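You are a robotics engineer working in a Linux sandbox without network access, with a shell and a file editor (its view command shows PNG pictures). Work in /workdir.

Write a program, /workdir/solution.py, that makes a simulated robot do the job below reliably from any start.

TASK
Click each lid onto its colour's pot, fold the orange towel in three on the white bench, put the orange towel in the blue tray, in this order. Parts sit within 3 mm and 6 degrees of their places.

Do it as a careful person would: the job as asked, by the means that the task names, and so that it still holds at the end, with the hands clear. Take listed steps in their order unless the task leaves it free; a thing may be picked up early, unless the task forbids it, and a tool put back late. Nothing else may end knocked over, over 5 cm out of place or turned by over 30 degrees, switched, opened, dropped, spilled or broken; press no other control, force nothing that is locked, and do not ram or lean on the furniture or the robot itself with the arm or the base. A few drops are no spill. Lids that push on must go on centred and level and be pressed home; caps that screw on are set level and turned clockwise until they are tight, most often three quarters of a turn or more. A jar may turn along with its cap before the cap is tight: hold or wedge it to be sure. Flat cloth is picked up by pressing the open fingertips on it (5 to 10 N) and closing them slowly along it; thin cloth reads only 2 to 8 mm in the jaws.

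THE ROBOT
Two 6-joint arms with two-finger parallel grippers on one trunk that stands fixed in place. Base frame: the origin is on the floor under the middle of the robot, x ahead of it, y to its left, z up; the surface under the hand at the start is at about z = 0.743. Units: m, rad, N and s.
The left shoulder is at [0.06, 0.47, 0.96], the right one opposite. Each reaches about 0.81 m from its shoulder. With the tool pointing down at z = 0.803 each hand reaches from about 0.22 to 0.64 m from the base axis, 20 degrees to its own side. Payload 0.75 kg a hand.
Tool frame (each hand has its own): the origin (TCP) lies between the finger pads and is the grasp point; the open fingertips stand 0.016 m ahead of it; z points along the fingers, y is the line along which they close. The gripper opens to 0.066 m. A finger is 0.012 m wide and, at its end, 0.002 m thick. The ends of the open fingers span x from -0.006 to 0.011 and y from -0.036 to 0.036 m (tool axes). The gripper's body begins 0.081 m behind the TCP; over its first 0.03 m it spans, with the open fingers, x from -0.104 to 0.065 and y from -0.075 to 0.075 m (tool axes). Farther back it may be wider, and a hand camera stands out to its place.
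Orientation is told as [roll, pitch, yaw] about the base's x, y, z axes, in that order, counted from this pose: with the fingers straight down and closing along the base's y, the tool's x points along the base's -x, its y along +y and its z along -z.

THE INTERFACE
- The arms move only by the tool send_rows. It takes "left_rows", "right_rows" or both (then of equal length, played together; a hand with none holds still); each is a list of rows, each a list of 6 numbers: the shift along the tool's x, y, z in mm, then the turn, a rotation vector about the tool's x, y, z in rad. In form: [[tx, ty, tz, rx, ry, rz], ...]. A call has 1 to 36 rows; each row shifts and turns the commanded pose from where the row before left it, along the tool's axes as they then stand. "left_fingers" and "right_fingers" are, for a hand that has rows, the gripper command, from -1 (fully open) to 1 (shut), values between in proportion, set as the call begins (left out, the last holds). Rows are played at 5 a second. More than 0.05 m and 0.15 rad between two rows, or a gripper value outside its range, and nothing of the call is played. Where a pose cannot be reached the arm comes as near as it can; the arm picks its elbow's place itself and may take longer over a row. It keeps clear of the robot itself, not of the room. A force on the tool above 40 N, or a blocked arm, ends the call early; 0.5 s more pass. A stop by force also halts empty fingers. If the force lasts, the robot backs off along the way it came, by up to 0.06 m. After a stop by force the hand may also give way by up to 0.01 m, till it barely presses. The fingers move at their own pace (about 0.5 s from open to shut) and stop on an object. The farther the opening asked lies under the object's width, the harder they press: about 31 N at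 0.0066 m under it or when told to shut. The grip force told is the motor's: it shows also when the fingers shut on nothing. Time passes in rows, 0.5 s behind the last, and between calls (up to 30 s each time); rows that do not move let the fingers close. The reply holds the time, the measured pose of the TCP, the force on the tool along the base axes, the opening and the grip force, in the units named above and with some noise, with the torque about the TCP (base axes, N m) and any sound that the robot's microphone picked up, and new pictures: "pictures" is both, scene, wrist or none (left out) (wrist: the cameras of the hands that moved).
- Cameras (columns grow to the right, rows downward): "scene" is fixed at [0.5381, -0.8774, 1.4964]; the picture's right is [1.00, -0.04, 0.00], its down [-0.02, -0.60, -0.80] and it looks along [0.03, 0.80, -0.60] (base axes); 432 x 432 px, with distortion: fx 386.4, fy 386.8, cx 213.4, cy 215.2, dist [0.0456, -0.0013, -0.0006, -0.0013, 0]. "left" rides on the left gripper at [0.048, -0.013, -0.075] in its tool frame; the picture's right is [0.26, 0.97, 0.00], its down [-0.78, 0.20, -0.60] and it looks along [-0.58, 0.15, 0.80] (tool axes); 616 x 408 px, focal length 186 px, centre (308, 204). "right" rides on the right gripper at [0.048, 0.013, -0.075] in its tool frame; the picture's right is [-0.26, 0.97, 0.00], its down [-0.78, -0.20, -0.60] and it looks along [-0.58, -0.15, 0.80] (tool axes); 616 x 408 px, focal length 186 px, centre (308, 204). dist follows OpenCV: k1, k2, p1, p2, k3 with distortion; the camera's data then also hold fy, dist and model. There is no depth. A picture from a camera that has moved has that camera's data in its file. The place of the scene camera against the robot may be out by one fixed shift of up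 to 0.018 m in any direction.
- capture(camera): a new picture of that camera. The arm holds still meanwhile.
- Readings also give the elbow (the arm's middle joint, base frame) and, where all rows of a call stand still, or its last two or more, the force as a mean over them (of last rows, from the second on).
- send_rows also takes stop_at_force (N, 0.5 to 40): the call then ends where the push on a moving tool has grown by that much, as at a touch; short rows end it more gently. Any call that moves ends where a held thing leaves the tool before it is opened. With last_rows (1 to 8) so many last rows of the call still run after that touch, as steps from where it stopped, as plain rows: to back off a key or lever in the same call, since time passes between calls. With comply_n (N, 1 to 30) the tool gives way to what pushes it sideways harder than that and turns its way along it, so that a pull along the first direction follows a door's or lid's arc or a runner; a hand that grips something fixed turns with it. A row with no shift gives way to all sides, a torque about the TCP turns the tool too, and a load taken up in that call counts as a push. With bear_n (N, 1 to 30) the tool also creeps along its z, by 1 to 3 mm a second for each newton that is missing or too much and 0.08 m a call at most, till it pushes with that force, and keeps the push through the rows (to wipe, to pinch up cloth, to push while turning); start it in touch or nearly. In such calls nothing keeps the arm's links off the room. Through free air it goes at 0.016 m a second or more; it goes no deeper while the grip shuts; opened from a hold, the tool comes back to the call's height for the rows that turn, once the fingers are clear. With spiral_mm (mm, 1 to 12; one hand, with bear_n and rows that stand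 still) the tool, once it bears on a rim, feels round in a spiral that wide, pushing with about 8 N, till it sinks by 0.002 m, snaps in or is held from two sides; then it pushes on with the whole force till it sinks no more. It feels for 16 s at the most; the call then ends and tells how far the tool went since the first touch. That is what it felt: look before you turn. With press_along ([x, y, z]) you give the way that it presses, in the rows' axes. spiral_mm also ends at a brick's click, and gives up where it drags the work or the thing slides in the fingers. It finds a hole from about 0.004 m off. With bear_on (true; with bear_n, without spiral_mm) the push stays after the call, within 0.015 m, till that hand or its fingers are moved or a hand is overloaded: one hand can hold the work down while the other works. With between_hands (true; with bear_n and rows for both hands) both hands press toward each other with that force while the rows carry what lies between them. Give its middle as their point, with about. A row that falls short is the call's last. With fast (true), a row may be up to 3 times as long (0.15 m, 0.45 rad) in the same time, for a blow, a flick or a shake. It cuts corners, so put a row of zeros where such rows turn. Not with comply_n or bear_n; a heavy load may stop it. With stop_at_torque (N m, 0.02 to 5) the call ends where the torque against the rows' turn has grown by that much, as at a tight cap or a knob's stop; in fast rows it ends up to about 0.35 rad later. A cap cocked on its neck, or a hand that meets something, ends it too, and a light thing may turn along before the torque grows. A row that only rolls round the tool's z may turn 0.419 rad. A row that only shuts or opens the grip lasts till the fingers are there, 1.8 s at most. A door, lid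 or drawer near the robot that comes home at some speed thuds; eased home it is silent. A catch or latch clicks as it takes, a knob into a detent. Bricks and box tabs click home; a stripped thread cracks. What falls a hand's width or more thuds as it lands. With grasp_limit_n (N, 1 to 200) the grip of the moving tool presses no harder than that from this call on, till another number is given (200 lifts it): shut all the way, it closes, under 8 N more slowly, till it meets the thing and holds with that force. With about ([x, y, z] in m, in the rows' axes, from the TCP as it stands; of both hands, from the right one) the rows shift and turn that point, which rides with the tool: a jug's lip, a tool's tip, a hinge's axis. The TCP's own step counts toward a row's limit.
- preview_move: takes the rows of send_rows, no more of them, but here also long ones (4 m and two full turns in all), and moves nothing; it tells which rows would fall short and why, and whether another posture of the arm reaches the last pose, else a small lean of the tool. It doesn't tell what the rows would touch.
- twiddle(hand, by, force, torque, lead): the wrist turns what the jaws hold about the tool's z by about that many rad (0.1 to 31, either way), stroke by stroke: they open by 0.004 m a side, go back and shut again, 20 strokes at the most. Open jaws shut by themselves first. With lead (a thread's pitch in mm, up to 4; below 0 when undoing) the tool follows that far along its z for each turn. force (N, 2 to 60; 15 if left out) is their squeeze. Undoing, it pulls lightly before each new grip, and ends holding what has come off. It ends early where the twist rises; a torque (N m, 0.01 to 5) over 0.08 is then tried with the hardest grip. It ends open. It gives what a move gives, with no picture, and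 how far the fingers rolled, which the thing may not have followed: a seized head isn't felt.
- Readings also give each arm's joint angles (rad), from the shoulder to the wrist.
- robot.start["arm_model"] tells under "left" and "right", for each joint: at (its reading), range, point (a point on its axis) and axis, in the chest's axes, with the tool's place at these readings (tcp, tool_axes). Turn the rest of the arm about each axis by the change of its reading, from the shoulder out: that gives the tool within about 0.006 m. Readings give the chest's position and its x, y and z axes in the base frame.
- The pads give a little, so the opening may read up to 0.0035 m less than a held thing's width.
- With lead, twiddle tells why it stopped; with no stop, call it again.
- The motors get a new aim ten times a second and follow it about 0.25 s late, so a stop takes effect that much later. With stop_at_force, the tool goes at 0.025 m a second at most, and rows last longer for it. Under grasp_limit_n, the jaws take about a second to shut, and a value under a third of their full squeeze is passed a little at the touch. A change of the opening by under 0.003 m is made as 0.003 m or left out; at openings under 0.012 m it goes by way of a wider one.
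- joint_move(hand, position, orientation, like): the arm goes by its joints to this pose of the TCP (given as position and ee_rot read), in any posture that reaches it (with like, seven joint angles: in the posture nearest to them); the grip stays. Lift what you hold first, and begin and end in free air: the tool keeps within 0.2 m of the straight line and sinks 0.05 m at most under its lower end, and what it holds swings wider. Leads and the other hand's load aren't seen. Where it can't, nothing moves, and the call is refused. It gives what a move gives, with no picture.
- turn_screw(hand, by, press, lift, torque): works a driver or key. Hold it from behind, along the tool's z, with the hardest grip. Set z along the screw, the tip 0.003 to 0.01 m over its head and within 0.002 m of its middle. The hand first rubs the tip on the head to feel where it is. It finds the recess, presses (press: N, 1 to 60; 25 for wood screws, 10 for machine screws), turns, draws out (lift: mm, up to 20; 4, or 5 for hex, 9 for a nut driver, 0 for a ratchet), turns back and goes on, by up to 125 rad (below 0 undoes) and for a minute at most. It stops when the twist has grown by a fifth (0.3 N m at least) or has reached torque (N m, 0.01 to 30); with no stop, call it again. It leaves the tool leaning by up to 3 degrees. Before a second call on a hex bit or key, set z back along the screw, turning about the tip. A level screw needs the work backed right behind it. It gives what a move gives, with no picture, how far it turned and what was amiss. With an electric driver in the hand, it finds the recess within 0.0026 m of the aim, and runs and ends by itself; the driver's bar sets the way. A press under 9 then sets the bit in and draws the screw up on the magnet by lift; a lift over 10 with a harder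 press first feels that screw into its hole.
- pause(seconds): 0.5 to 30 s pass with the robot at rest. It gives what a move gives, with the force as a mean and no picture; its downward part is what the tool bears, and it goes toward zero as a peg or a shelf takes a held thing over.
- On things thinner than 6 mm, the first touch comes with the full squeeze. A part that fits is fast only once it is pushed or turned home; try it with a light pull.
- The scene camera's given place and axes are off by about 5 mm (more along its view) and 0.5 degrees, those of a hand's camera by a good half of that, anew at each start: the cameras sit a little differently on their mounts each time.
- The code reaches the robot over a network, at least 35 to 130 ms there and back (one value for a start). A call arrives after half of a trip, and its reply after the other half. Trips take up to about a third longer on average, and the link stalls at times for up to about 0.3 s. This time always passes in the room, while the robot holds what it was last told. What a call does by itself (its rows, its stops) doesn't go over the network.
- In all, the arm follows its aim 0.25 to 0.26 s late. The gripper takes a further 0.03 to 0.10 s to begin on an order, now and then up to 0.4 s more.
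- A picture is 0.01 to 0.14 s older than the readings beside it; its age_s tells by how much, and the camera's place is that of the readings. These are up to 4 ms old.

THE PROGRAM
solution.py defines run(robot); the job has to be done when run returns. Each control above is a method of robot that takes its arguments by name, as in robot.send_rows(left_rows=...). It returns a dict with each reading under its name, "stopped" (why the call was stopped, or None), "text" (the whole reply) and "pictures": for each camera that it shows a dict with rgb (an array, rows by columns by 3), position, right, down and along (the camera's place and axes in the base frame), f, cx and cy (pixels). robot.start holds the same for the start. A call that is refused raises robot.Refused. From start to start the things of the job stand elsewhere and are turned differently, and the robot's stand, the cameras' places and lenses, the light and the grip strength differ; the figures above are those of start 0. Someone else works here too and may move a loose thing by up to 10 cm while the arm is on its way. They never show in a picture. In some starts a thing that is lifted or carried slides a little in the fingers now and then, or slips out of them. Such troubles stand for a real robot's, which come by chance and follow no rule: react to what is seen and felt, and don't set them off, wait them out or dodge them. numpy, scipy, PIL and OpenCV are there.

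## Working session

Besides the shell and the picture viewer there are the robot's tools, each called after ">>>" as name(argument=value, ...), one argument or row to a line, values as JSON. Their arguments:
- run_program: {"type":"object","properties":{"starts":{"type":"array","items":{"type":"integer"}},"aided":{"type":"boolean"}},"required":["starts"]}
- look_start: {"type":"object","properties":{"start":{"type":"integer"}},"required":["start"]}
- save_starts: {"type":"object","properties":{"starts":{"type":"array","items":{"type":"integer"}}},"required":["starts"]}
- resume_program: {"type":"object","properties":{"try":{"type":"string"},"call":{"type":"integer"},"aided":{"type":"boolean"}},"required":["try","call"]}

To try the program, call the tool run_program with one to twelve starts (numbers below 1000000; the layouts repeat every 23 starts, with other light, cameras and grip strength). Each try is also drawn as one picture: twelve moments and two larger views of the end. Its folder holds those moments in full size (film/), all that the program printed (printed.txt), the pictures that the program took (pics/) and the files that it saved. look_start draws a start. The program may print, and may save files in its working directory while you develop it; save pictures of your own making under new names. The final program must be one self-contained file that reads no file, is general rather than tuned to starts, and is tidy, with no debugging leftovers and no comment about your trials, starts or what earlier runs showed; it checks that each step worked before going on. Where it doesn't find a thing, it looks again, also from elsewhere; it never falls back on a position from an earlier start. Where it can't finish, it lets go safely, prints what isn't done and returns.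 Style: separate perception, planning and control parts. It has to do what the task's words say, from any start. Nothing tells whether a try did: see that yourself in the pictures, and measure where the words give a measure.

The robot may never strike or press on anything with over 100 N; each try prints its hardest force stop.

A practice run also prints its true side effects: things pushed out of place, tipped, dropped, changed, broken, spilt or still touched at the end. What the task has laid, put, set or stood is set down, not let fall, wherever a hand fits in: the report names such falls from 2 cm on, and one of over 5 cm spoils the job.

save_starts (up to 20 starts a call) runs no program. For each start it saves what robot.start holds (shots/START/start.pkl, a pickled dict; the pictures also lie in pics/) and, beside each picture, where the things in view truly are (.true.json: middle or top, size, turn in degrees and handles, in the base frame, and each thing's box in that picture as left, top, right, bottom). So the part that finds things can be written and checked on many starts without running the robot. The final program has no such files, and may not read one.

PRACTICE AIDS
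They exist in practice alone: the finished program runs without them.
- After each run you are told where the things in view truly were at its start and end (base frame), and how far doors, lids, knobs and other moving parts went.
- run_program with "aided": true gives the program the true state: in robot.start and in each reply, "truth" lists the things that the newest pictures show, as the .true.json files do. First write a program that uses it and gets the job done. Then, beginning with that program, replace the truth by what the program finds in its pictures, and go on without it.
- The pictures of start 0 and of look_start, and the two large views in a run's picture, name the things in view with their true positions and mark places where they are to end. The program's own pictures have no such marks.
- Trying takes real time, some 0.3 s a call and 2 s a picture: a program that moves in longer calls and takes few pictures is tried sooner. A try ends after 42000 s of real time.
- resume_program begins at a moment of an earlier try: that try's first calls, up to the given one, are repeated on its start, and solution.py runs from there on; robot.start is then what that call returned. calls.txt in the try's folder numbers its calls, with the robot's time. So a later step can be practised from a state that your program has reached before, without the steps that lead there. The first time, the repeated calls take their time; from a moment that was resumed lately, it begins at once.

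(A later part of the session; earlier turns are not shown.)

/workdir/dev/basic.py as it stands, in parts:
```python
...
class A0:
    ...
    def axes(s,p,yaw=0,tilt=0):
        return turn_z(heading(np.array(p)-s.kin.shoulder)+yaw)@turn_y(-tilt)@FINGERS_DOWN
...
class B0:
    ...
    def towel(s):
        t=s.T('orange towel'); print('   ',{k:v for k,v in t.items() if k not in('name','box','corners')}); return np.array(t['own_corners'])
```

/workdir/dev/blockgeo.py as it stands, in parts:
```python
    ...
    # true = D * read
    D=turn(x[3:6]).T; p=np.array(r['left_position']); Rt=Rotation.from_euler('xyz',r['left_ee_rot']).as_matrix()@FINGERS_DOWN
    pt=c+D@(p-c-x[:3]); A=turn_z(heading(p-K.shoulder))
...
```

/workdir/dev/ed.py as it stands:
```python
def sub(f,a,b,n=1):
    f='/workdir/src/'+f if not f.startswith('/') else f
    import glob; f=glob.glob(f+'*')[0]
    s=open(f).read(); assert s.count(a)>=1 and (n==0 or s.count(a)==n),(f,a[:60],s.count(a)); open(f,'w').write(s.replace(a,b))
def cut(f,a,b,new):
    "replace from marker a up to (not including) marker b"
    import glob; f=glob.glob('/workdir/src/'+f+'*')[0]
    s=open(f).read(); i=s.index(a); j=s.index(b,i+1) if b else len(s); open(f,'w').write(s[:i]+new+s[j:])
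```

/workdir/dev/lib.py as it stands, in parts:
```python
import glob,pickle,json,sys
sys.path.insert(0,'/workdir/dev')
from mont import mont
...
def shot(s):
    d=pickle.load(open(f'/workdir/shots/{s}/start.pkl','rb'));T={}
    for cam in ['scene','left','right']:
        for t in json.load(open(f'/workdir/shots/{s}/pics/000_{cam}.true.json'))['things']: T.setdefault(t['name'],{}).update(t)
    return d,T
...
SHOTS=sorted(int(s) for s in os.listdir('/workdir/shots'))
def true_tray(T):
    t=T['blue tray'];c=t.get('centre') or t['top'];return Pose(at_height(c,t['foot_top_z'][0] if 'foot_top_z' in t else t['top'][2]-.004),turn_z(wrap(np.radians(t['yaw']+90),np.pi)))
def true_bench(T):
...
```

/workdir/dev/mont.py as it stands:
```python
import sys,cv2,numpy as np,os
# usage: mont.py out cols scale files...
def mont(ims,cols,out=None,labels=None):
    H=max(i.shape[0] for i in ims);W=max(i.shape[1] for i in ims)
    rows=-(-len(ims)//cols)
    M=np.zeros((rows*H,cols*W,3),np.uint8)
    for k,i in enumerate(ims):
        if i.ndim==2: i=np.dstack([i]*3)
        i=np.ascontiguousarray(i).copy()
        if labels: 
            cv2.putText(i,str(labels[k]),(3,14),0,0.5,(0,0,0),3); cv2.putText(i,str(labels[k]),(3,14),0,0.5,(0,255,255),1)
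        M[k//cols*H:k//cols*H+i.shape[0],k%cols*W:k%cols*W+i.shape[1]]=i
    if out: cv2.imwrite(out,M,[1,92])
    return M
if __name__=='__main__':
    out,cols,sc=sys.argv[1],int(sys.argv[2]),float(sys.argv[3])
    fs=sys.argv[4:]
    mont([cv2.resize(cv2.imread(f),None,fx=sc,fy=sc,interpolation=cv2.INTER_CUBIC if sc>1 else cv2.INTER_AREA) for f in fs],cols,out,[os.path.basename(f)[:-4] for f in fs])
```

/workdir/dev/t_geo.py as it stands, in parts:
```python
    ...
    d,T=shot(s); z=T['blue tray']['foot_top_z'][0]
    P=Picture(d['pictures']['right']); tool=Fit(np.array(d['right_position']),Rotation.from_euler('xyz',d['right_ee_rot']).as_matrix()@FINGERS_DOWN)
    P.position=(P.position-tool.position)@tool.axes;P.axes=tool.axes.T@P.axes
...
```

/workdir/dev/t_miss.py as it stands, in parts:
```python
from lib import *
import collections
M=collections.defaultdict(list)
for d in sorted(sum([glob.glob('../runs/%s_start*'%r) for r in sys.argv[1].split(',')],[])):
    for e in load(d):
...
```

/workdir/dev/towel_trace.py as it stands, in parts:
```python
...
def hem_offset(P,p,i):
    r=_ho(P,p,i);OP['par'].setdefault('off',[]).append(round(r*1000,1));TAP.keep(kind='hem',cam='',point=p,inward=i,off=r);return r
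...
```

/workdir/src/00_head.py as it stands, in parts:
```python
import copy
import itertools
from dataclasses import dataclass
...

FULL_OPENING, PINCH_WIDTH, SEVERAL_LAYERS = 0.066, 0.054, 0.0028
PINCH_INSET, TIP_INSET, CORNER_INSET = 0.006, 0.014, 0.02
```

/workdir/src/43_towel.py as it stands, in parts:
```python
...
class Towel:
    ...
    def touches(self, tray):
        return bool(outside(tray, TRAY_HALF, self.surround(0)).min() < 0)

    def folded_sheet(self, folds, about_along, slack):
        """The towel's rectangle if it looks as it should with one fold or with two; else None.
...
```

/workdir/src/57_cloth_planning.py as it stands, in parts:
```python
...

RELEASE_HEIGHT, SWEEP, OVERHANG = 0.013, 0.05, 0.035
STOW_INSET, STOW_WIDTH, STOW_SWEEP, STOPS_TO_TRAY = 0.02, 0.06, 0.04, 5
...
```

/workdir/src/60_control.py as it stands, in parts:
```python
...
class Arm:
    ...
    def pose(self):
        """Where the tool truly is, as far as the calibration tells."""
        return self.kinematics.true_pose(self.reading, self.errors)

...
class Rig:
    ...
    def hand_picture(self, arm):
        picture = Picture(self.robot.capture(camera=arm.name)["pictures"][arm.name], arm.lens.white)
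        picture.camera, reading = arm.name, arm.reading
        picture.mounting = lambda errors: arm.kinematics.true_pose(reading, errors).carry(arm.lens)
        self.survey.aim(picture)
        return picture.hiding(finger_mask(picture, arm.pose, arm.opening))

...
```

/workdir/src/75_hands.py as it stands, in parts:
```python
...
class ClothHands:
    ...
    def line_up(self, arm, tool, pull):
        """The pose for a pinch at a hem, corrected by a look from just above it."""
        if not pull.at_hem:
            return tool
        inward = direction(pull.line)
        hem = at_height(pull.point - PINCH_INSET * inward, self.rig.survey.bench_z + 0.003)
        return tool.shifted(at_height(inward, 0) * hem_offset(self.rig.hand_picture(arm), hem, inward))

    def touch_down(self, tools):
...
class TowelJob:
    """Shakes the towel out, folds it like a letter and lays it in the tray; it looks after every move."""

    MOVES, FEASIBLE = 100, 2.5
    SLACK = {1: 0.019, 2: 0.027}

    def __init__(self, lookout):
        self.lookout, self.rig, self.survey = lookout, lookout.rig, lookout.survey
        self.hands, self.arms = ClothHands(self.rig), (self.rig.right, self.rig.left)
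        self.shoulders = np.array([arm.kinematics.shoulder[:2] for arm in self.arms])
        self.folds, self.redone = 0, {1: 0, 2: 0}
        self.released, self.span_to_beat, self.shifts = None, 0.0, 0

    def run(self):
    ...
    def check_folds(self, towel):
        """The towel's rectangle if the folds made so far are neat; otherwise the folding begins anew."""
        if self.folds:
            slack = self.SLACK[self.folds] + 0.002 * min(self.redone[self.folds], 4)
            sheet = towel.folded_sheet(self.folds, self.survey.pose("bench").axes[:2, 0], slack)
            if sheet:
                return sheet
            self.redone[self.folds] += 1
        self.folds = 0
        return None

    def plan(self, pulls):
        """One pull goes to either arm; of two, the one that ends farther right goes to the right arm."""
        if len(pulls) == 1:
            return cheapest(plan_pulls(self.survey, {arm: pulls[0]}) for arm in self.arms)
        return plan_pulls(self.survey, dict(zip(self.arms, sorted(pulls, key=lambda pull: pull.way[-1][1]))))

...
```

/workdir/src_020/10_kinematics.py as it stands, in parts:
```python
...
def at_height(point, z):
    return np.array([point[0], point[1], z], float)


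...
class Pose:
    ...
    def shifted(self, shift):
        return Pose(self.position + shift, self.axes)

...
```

View /workdir/view/a.jpg

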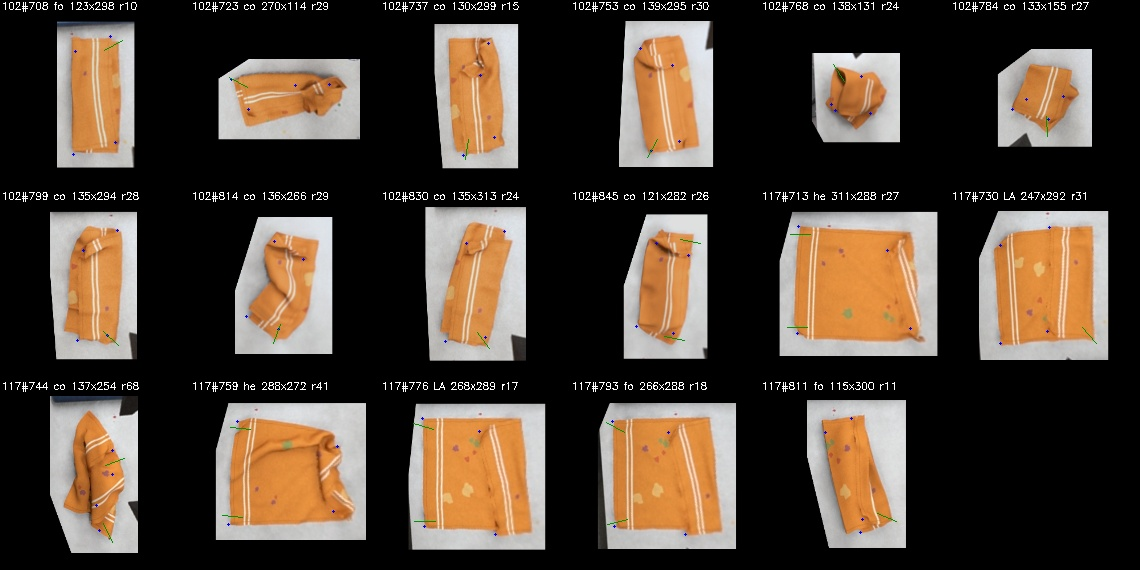

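```bash
cd /workdir/dev && python - <<'E'
from ed import *
sub('57_','0.013, 0.05, 0.035','0.013, 0.07, 0.035')
sub('00_','0.066, 0.054, 0.0028','0.066, 0.054, 0.0024')
sub('75_','''    MOVES, FEASIBLE = 100, 2.5
    SLACK = {1: 0.019, 2: 0.027}
''','''    MOVES, FEASIBLE, SLACK = 120, 2.5, 0.02
''')
sub('75_','self.folds, self.redone = 0, {1: 0, 2: 0}','self.folds, self.redone = 0, collections.Counter()')
sub('00_','import copy\n','import collections\nimport copy\n')
cut('75_','''        if self.folds:
            slack =''','''    def plan(self''','''        if self.folds:
            stage = (self.folds, towel.touches(self.survey.pose("tray")))
            slack = self.SLACK + 0.002 * min(self.redone[stage], 4)
            sheet = towel.folded_sheet(self.folds, self.survey.pose("bench").axes[:2, 0], slack)
            if sheet:
                return sheet
            self.redone[stage] += 1
            self.folds, self.span_to_beat = 0, 0.0
        return None

''')
sub('75_','''        """The pose for a pinch at a hem, corrected by a look from just above it."""''','''        """The pose for a pinch at a hem, corrected by a look from just above it; it bites deeper after a miss."""''')
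sub('75_','''        return tool.shifted(at_height(inward, 0) * hem_offset(self.rig.hand_picture(arm), hem, inward))
''','''        deeper = hem_offset(self.rig.hand_picture(arm), hem, inward) + 0.002 * min(self.misses - 1, 2)
        return tool.shifted(deeper * at_height(inward, 0))
''')
E
cd ..; python - <<'E'
import sys;sys.path.insert(0,'/workdir/dev')
from lib import *
for s in (121,144,167,190,6,29 if 29 in SHOTS else 213):
    d,T=shot(s);print(s,{k.replace(' pot','')[:9]:np.round((v.get('centre') or v['top'])[:2],2).tolist() for k,v in T.items()},T['blue tray']['yaw'],d['left_position'],d['right_position'])
E
```

```text
121 {'paint blo': [0.72, -0.28], 'purple li': [0.7, 0.03], 'green lid': [0.59, -0.14], 'red lid': [0.52, -0.3], 'blue lid': [0.85, -0.12], 'orange to': [0.38, -0.41], 'white ben': [0.5, -0.49], 'blue tray': [0.14, -0.62]} -141.0 [0.1877, 0.4701, 0.9133] [0.1878, -0.47, 0.9139]
144 {'paint blo': [0.72, -0.28], 'purple li': [0.7, 0.03], 'green lid': [0.59, -0.14], 'yellow li': [0.45, -0.18], 'red lid': [0.52, -0.3], 'blue lid': [0.85, -0.12], 'orange to': [0.38, -0.41], 'white ben': [0.5, -0.49], 'blue tray': [0.14, -0.62]} -141.0 [0.1874, 0.47, 0.9135] [0.1877, -0.4699, 0.9139]
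167 {'paint blo': [0.72, -0.28], 'purple li': [0.7, 0.03], 'green lid': [0.59, -0.14], 'yellow li': [0.45, -0.18], 'red lid': [0.52, -0.3], 'blue lid': [0.85, -0.12], 'orange to': [0.38, -0.41], 'white ben': [0.5, -0.49], 'blue tray': [0.14, -0.62]} -141.0 [0.1876, 0.4699, 0.9132] [0.1877, -0.47, 0.9141]
190 {'paint blo': [0.72, -0.28], 'purple li': [0.7, 0.03], 'green lid': [0.59, -0.14], 'yellow li': [0.45, -0.18], 'red lid': [0.52, -0.3], 'blue lid': [0.85, -0.12], 'orange to': [0.38, -0.41], 'white ben': [0.5, -0.49], 'blue tray': [0.14, -0.63], 'white fun': [-0.16, 0.66]} -141.0 [0.1879, 0.47, 0.9132] [0.1877, -0.4699, 0.9138]
6 {'paint blo': [0.61, 0.32], 'purple li': [0.38, 0.53], 'green lid': [0.42, 0.33], 'yellow li': [0.34, 0.2], 'red lid': [0.48, 0.16], 'blue lid': [0.59, 0.53], 'orange to': [0.46, -0.01], 'white ben': [0.6, 0.02], 'blue tray': [0.44, -0.34]} -96.0 [0.3989, 0.2397, 1.0139] [0.2802, -0.0644, 0.9523]
213 {'paint blo': [0.61, 0.32], 'purple li': [0.38, 0.53], 'green lid': [0.42, 0.33], 'yellow li': [0.34, 0.2], 'red lid': [0.48, 0.16], 'blue lid': [0.59, 0.53], 'orange to': [0.46, -0.01], 'white ben': [0.6, 0.02], 'blue tray': [0.44, -0.34]} -96.0 [0.4204, 0.302, 1.0504] [0.2765, -0.0805, 1.0786]
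```

>>> look_start(
  start=121,
)

```text
time: 0.0
left_position: [0.1877, 0.4701, 0.9133]
left_ee_rot: [-0.004, -0.194, 0.007]
left_force: [0.2, 0.1, 0.0]
left_torque: [-0.02, 0.01, 0.02]
left_opening: 0.0659
left_finger_force: 0.0
left_joint angles: [-0.003, -0.904, 0.0, 2.756, 0.002, 1.098, 0.002]
left_elbow: [-0.1391, 0.4691, 1.1919]
right_position: [0.1878, -0.47, 0.9139]
right_ee_rot: [-0.004, -0.192, 0.005]
right_force: [-0.5, 0.5, 0.2]
right_torque: [-0.03, 0.01, -0.01]
right_opening: 0.0659
right_finger_force: 0.0
right_joint angles: [0.003, -0.904, 0.0, 2.752, -0.002, 1.101, -0.002]
right_elbow: [-0.1388, -0.471, 1.1922]
chest position: [-0.0003, 0.0042, 0.96]
chest axes: [[1.0, 0.0001, 0.0], [-0.0001, 1.0, -0.0051], [0.0, 0.0051, 1.0]]
pictures: runs/033_start121/pics/000_scene.png, runs/033_start121/pics/000_right.png, runs/033_start121/pics/000_left.png
```

```bash
cd /workdir && cat build.sh && wc -l src/*.py && cat src/00_head.py src/10_kinematics.py src/20_camera.py
```

```text
#!/bin/bash
# build.sh [final]
cd /workdir
if [ "$1" = final ]; then cat src/*.py > solution.py; else cat src/*.py dev/trace.py dev/towel_trace.py "$@" > solution.py; fi
python -m py_compile solution.py && python -m pyflakes solution.py 2>/dev/null | grep -v TAP | head
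    31 src/00_head.py
   166 src/10_kinematics.py
   140 src/20_camera.py
   151 src/30_fitting.py
   207 src/40_things.py
   236 src/43_towel.py
    87 src/45_survey.py
   119 src/55_planning.py
   214 src/57_cloth_planning.py
   221 src/60_control.py
    88 src/65_lookout.py
   255 src/70_lids.py
   229 src/75_hands.py
    17 src/90_run.py
  2161 total
import collections
import copy
import itertools
from dataclasses import dataclass
from typing import Callable

import cv2
import numpy as np
from scipy import ndimage
from scipy.linalg import block_diag
from scipy.spatial.transform import Rotation

NOMINAL_BENCH_Z, BENCH_HALF = 0.743, np.array([0.35, 0.6])

HUES = {"red": (-3, 17), "orange": (31, 17), "yellow": (58, 19), "green": (132, 28), "blue": (224, 22),
        "purple": (292, 28), "glaring orange": (39, 19)}
LID_COLOURS = ("red", "yellow", "green", "blue", "purple")

LID_RADIUS, LID_HEIGHT = 0.0243, 0.016
POT_RIM_RADIUS, POT_RIM_WIDTH, POT_HEIGHT = 0.02025, 0.002, 0.054
POT_SPOTS = 0.055 * np.array([[0, 0, 0], [1, 1, 0], [-1, 1, 0], [-1, -1, 0], [1, -1, 0]])
SEATED_LID_TOP = 0.057
BLOCK_HALF, BLOCK_THICKNESS = np.array([0.085, 0.085]), 0.0175
TRAY_HALF, TRAY_HEIGHT, TRAY_FLOOR, TRAY_FOOT_INSET = np.array([0.184, 0.104]), 0.035, 0.004, 0.004
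TOWEL_LENGTH, TOWEL_WIDTH, TOWEL_DIAGONAL, CREASE = 0.38, 0.29, 0.478, 0.008
STRIPE_INSET, STRIPE_WHITE = 0.034, 0.009

FULL_OPENING, PINCH_WIDTH, SEVERAL_LAYERS = 0.066, 0.054, 0.0024
PINCH_INSET, TIP_INSET, CORNER_INSET = 0.006, 0.014, 0.02


# ======================================================================================
# Geometry and arm kinematics
# ======================================================================================

UP = np.array([0.0, 0.0, 1.0])
FINGERS_DOWN = np.diag([-1.0, 1.0, -1.0])


def unit(v):
    v = np.asarray(v, float)
    return v / np.maximum(np.linalg.norm(v, axis=-1, keepdims=True), 1e-12)


def turn(vector):
    return cv2.Rodrigues(np.asarray(vector, float).reshape(3))[0]


def turn_vector(matrix):
    return Rotation.from_matrix(matrix).as_rotvec()


def turn_y(angle):
    c, s = np.cos(angle), np.sin(angle)
    return np.array([[c, 0, s], [0, 1, 0], [-s, 0, c]])


def turn_z(angle):
    c, s = np.cos(angle), np.sin(angle)
    return np.array([[c, -s, 0], [s, c, 0], [0, 0, 1]])


def turn_between(a, b):
    """The smallest rotation that takes direction a to direction b."""
    a, b = unit(a), unit(b)
    axis = np.cross(a, b)
    return turn(unit(axis) * np.arctan2(np.linalg.norm(axis), a @ b))


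def wrap(angle, period=2 * np.pi):
    return (angle + period / 2) % period - period / 2


def heading(v):
    return float(np.arctan2(v[1], v[0]))


def direction(angle):
    return np.array([np.cos(angle), np.sin(angle)])


def across(v):
    return np.stack([-v[..., 1], v[..., 0]], -1)


def at_height(point, z):
    return np.array([point[0], point[1], z], float)


def distance(a, b):
    return float(np.linalg.norm(np.asarray(a) - np.asarray(b)))


@dataclass
class Pose:
    position: np.ndarray
    axes: np.ndarray

    def __iter__(self):
        return iter((self.position, self.axes))

    def place(self, points):
        return self.position + np.asarray(points) @ self.axes.T

    def local(self, points):
        return (np.asarray(points) - self.position) @ self.axes

    def carry(self, inner):
        return Pose(self.place(inner.position), self.axes @ inner.axes)

    def relative(self, other):
        return Pose(self.local(other.position), self.axes.T @ other.axes)

    def shifted(self, shift):
        return Pose(self.position + shift, self.axes)

    def raised(self, height):
        return self.shifted(UP * height)

    def toward(self, other, share):
        return Pose(self.position + share * (other.position - self.position),
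                    self.axes @ turn(share * turn_vector(self.axes.T @ other.axes)))


ORIGIN = Pose(np.zeros(3), np.eye(3))


def span(a, b):
    """The length of the move between two poses; a turn counts as the shift that takes as long."""
    return max(distance(a.position, b.position), 0.333 * np.linalg.norm(turn_vector(a.axes.T @ b.axes)), 1e-6)


class Kinematics:
    """A six-joint arm with a spherical wrist; the left arm mirrors the right one."""

    UPPER_ARM, ELBOW_OFFSET, FOREARM, HAND = 0.3, 0.05955, 0.3, 0.1998
    KINK = np.arctan2(ELBOW_OFFSET, UPPER_ARM)

    def __init__(self, side, model, chest):
        self.side = side
        self.shoulder = np.round(np.array(chest) + model["point"][1], 3)
        self.limits = np.delete(np.array(model["range"]), 2, axis=0)

    def frames(self, q):
        """Joint axes, points on them, and the tool's position and axes."""
        s = -self.side
        upper = turn_z(s * q[0]) @ turn_y(q[1])
        elbow = self.shoulder + upper @ [self.ELBOW_OFFSET, 0, self.UPPER_ARM]
        fore = upper @ turn_y(q[2]) @ turn_z(s * q[3])
        wrist = elbow + fore[:, 2] * self.FOREARM
        tool = fore @ turn_y(q[4]) @ turn_z(s * q[5])
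        axes = np.array([s * UP, upper[:, 1], upper[:, 1], s * fore[:, 2], fore[:, 1], s * tool[:, 2]])
        points = np.array([self.shoulder, self.shoulder, elbow, wrist, wrist, wrist])
        return axes, points, wrist + tool[:, 2] * self.HAND, tool

    def forward(self, q):
        return self.frames(q)[2:]

    def jacobian(self, q):
        axes, points, tcp, _ = self.frames(q)
        return np.vstack([np.cross(axes, tcp - points).T, axes.T])

    def stretch(self, position, axes):
        return distance(position - axes[:, 2] * self.HAND, self.shoulder)

    def inverse(self, position, axes):
        """Joint angles with the elbow up and the wrist bent down."""
        s = -self.side
        w = position - axes[:, 2] * self.HAND - self.shoulder
        a, b = np.hypot(self.UPPER_ARM, self.ELBOW_OFFSET), self.FOREARM
        bend = np.arccos(np.clip((w @ w - a * a - b * b) / (2 * a * b), -1, 1))
        lift = np.arctan2(np.hypot(w[0], w[1]), w[2]) - np.arctan2(b * np.sin(bend), a + b * np.cos(bend))
        hand = (turn_z(heading(w)) @ turn_y(lift + bend)).T @ axes
        return np.array([s * heading(w), lift - self.KINK, bend + self.KINK, s * heading(hand[:, 2]),
                         np.arccos(np.clip(hand[2, 2], -1, 1)), s * np.arctan2(hand[2, 1], -hand[2, 0])])

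    def true_pose(self, reading, errors):
        """Where the tool is when it is read at a pose; `errors` are an angle for each joint and one shift."""
        return Pose(*self.forward(self.inverse(*reading.shifted(errors[6:])) + errors[:6]))

    def reading_at(self, q, errors):
        return Pose(*self.forward(q - errors[:6])).shifted(-errors[6:])

    def within_reach(self, q):
        """The nearest joint angles that keep off the joints' ends and leave the elbow bent."""
        low = np.maximum(self.limits[:, 0] + 0.02, [-np.inf, -np.inf, self.KINK + 0.12, -np.inf, -np.inf, -np.inf])
        return np.clip(q, low, self.limits[:, 1] - 0.02)

    def effort(self, tool):
        """Zero at an easy pose; it grows toward a joint's end, a straight elbow or a straight wrist."""
        q = self.inverse(*tool)
        beyond = self.stretch(*tool) - np.hypot(self.UPPER_ARM, self.ELBOW_OFFSET) - self.FOREARM
        bend = q[2] - self.KINK - 10 * max(beyond, 0)
        margin = min(np.min(q - self.limits[:, 0]), np.min(self.limits[:, 1] - q), bend - 0.2, q[4] - 0.15)
        return 20 * max(0.1 - margin, 0) + 2 * max(0.6 - bend, 0) + max(0.45 - q[4], 0)


# ======================================================================================
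# Perception: pictures and colours
# ======================================================================================

class Picture:
    """One picture with its camera model and white-balanced colours."""

    def __init__(self, data, usual_white=None):
        self.rgb = np.asarray(data["rgb"], np.float32)
        self.position = np.array(data["position"], float)
        self.axes = Rotation.from_matrix(np.column_stack([data["right"], data["down"], data["along"]])).as_matrix()
        self.focal = np.array([data["f"], data.get("fy", data["f"])], float)
        self.centre = np.array([data["cx"], data["cy"]], float) - 0.5
        self.dist = np.array(data.get("dist", np.zeros(5)), float)
        self.white = self.bench_colour() if usual_white is None else usual_white * self.exposure(usual_white)
        self.colour = np.minimum(self.rgb / self.white, 255 / self.white.max()).astype(np.float32)
        self.hidden = np.zeros(self.rgb.shape[:2], np.float32)
        self.camera, self.mounting = None, None

    def bench_colour(self):
        """The colour that the white bench has in this picture: that of its palest parts."""
        values = self.rgb[::3, ::3].reshape(-1, 3)
        palest, unclipped = (part[part.min(1) >= 0.75 * np.percentile(part.min(1), 97)]
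                             for part in (values, values[values.max(1) < 250]))
        return np.median(unit(unclipped), axis=0) * np.median(np.linalg.norm(palest, axis=1))

    def exposure(self, usual_white):
        """How much brighter than usual the white things are in this picture."""
        colour = np.minimum(self.rgb[::3, ::3] / usual_white, 255 / usual_white.max())
        floor = colour.min(-1)
        greys = floor[(floor > 0.8 * colour.max(-1)) & (floor > 0.65 * np.percentile(floor, 98))]
        return float(np.clip(np.percentile(greys, 70), 0.45, 1.6)) if len(greys) > 100 else 1.0

    def project(self, points):
        local = (np.asarray(points) - self.position) @ self.axes
        xy = local[..., :2] / np.maximum(local[..., 2:], 1e-3)
        if self.dist.any():
            k1, k2, p1, p2, k3 = self.dist
            x, y = np.clip(xy[..., 0], -1.5, 1.5), np.clip(xy[..., 1], -1.5, 1.5)
            r2 = x * x + y * y
            gain = 1 + r2 * (k1 + r2 * (k2 + r2 * k3))
            xy = np.stack([x * gain + 2 * p1 * x * y + p2 * (r2 + 2 * x * x),
                           y * gain + 2 * p2 * x * y + p1 * (r2 + 2 * y * y)], -1)
        return xy * self.focal + self.centre

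    def rays(self, pixels):
        xy = (np.asarray(pixels, float) - self.centre) / self.focal
        if self.dist.any():
            xy = cv2.undistortPoints(xy.reshape(-1, 1, 2), np.eye(3), self.dist).reshape(xy.shape)
        return unit(np.concatenate([xy, np.ones_like(xy[..., :1])], -1) @ self.axes.T)

    def on_plane(self, pixels, point, normal=UP):
        rays = self.rays(pixels)
        reach = (np.asarray(point) - self.position) @ normal / np.minimum(rays @ normal, -1e-3)
        return self.position + rays * reach[..., None]

    def shows(self, pixels, border=1):
        size = np.array(self.rgb.shape[1::-1])
        return np.all((pixels >= border) & (pixels <= size - 1 - border), axis=-1)

    def sees(self, points):
        pixels = self.project(points)
        return self.shows(pixels, 5) & (sample(self.hidden, pixels) < 0.01)

    def hiding(self, mask):
        """The same picture with more of it counted as hidden."""
        other = copy.copy(self)
        other.hidden = np.maximum(self.hidden, mask)
        return other


def sample(image, pixels):
    """Interpolated image values at an array of (column, row) places; zero outside."""
    pixels = np.asarray(pixels, np.float32)
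    flat = np.clip(pixels.reshape(-1, 2), -1e4, 1e4)
    grid = np.concatenate([flat, np.zeros((1024 - len(flat) % 1024, 2), np.float32)]).reshape(-1, 1024, 2)
    values = cv2.remap(image, grid, None, cv2.INTER_LINEAR, borderMode=cv2.BORDER_CONSTANT)
    return values.reshape((-1,) + image.shape[2:])[:len(flat)].reshape(pixels.shape[:-1] + image.shape[2:])


def hsv(colour):
    """Hue in degrees, saturation and value of an array of colours."""
    flat = np.ascontiguousarray(colour, np.float32).reshape(-1, 1, 3)
    return np.moveaxis(cv2.cvtColor(flat, cv2.COLOR_RGB2HSV).reshape(colour.shape), -1, 0)


def has_hue(colour, name, least_saturation=0.3, least_value=0.2):
    hue, saturation, value = hsv(colour)
    middle, width = HUES[name]
    return (np.abs(wrap(hue - middle, 360)) < width) & (saturation > least_saturation) & (value > least_value)


def is_orange(image):
    """Where a picture or a top view shows the towel's colour; glare turns it toward yellow."""
    glaring = image.colour.max(-1) > 245 / image.white.max()
    return has_hue(image.colour, "orange", 0.4, 0.33) | glaring & has_hue(image.colour, "glaring orange", 0.28)


def purity(colour, name):
    """How purely each pixel shows a hue, whatever its brightness; zero on anything grey."""
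    pure = cv2.cvtColor(np.float32([[[HUES[name][0] % 360, 1, 1]]]), cv2.COLOR_HSV2RGB)[0, 0]
    return np.maximum(colour @ unit(pure - pure.mean()).astype(np.float32) / (colour.max(-1) + 0.1), 0)


def disc(radius):
    return cv2.getStructuringElement(cv2.MORPH_ELLIPSE, (2 * int(round(radius)) + 1,) * 2)


def morph(mask, operation, radius):
    return cv2.morphologyEx(mask.astype(np.uint8), operation, disc(radius)) > 0


def regions(mask, least_area=1):
    """The connected parts of a mask, largest first."""
    count, labels, stats, _ = cv2.connectedComponentsWithStats(mask.astype(np.uint8))
    order = sorted(range(1, count), key=lambda k: -stats[k, cv2.CC_STAT_AREA])
    return [labels == k for k in order if stats[k, cv2.CC_STAT_AREA] >= least_area]


class TopView:
    """A picture redrawn from straight above for things at one height; columns run along x, rows along y."""

    def __init__(self, picture, z, low=(0.15, -0.7), high=(1.0, 1.05), cell=0.002):
        self.low, self.cell, self.z = np.array(low, float), cell, z
        x, y = np.meshgrid(*[a + cell * np.arange(round((b - a) / cell)) for a, b in zip(low, high)])
        self.grid = np.stack([x, y], -1)
        pixels = picture.project(np.stack([x, y, np.full_like(x, z)], -1))
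        self.colour, self.white = sample(picture.colour, pixels), picture.white
        self.seen = sample(1 - picture.hidden, pixels) > 0.99

    def place(self, cells):
        return self.low + np.asarray(cells, float) * self.cell

    def cells(self, places):
        return (np.asarray(places, float)[..., :2] - self.low) / self.cell

    def at(self, image, places):
        return sample(np.asarray(image, np.float32), self.cells(places))
```

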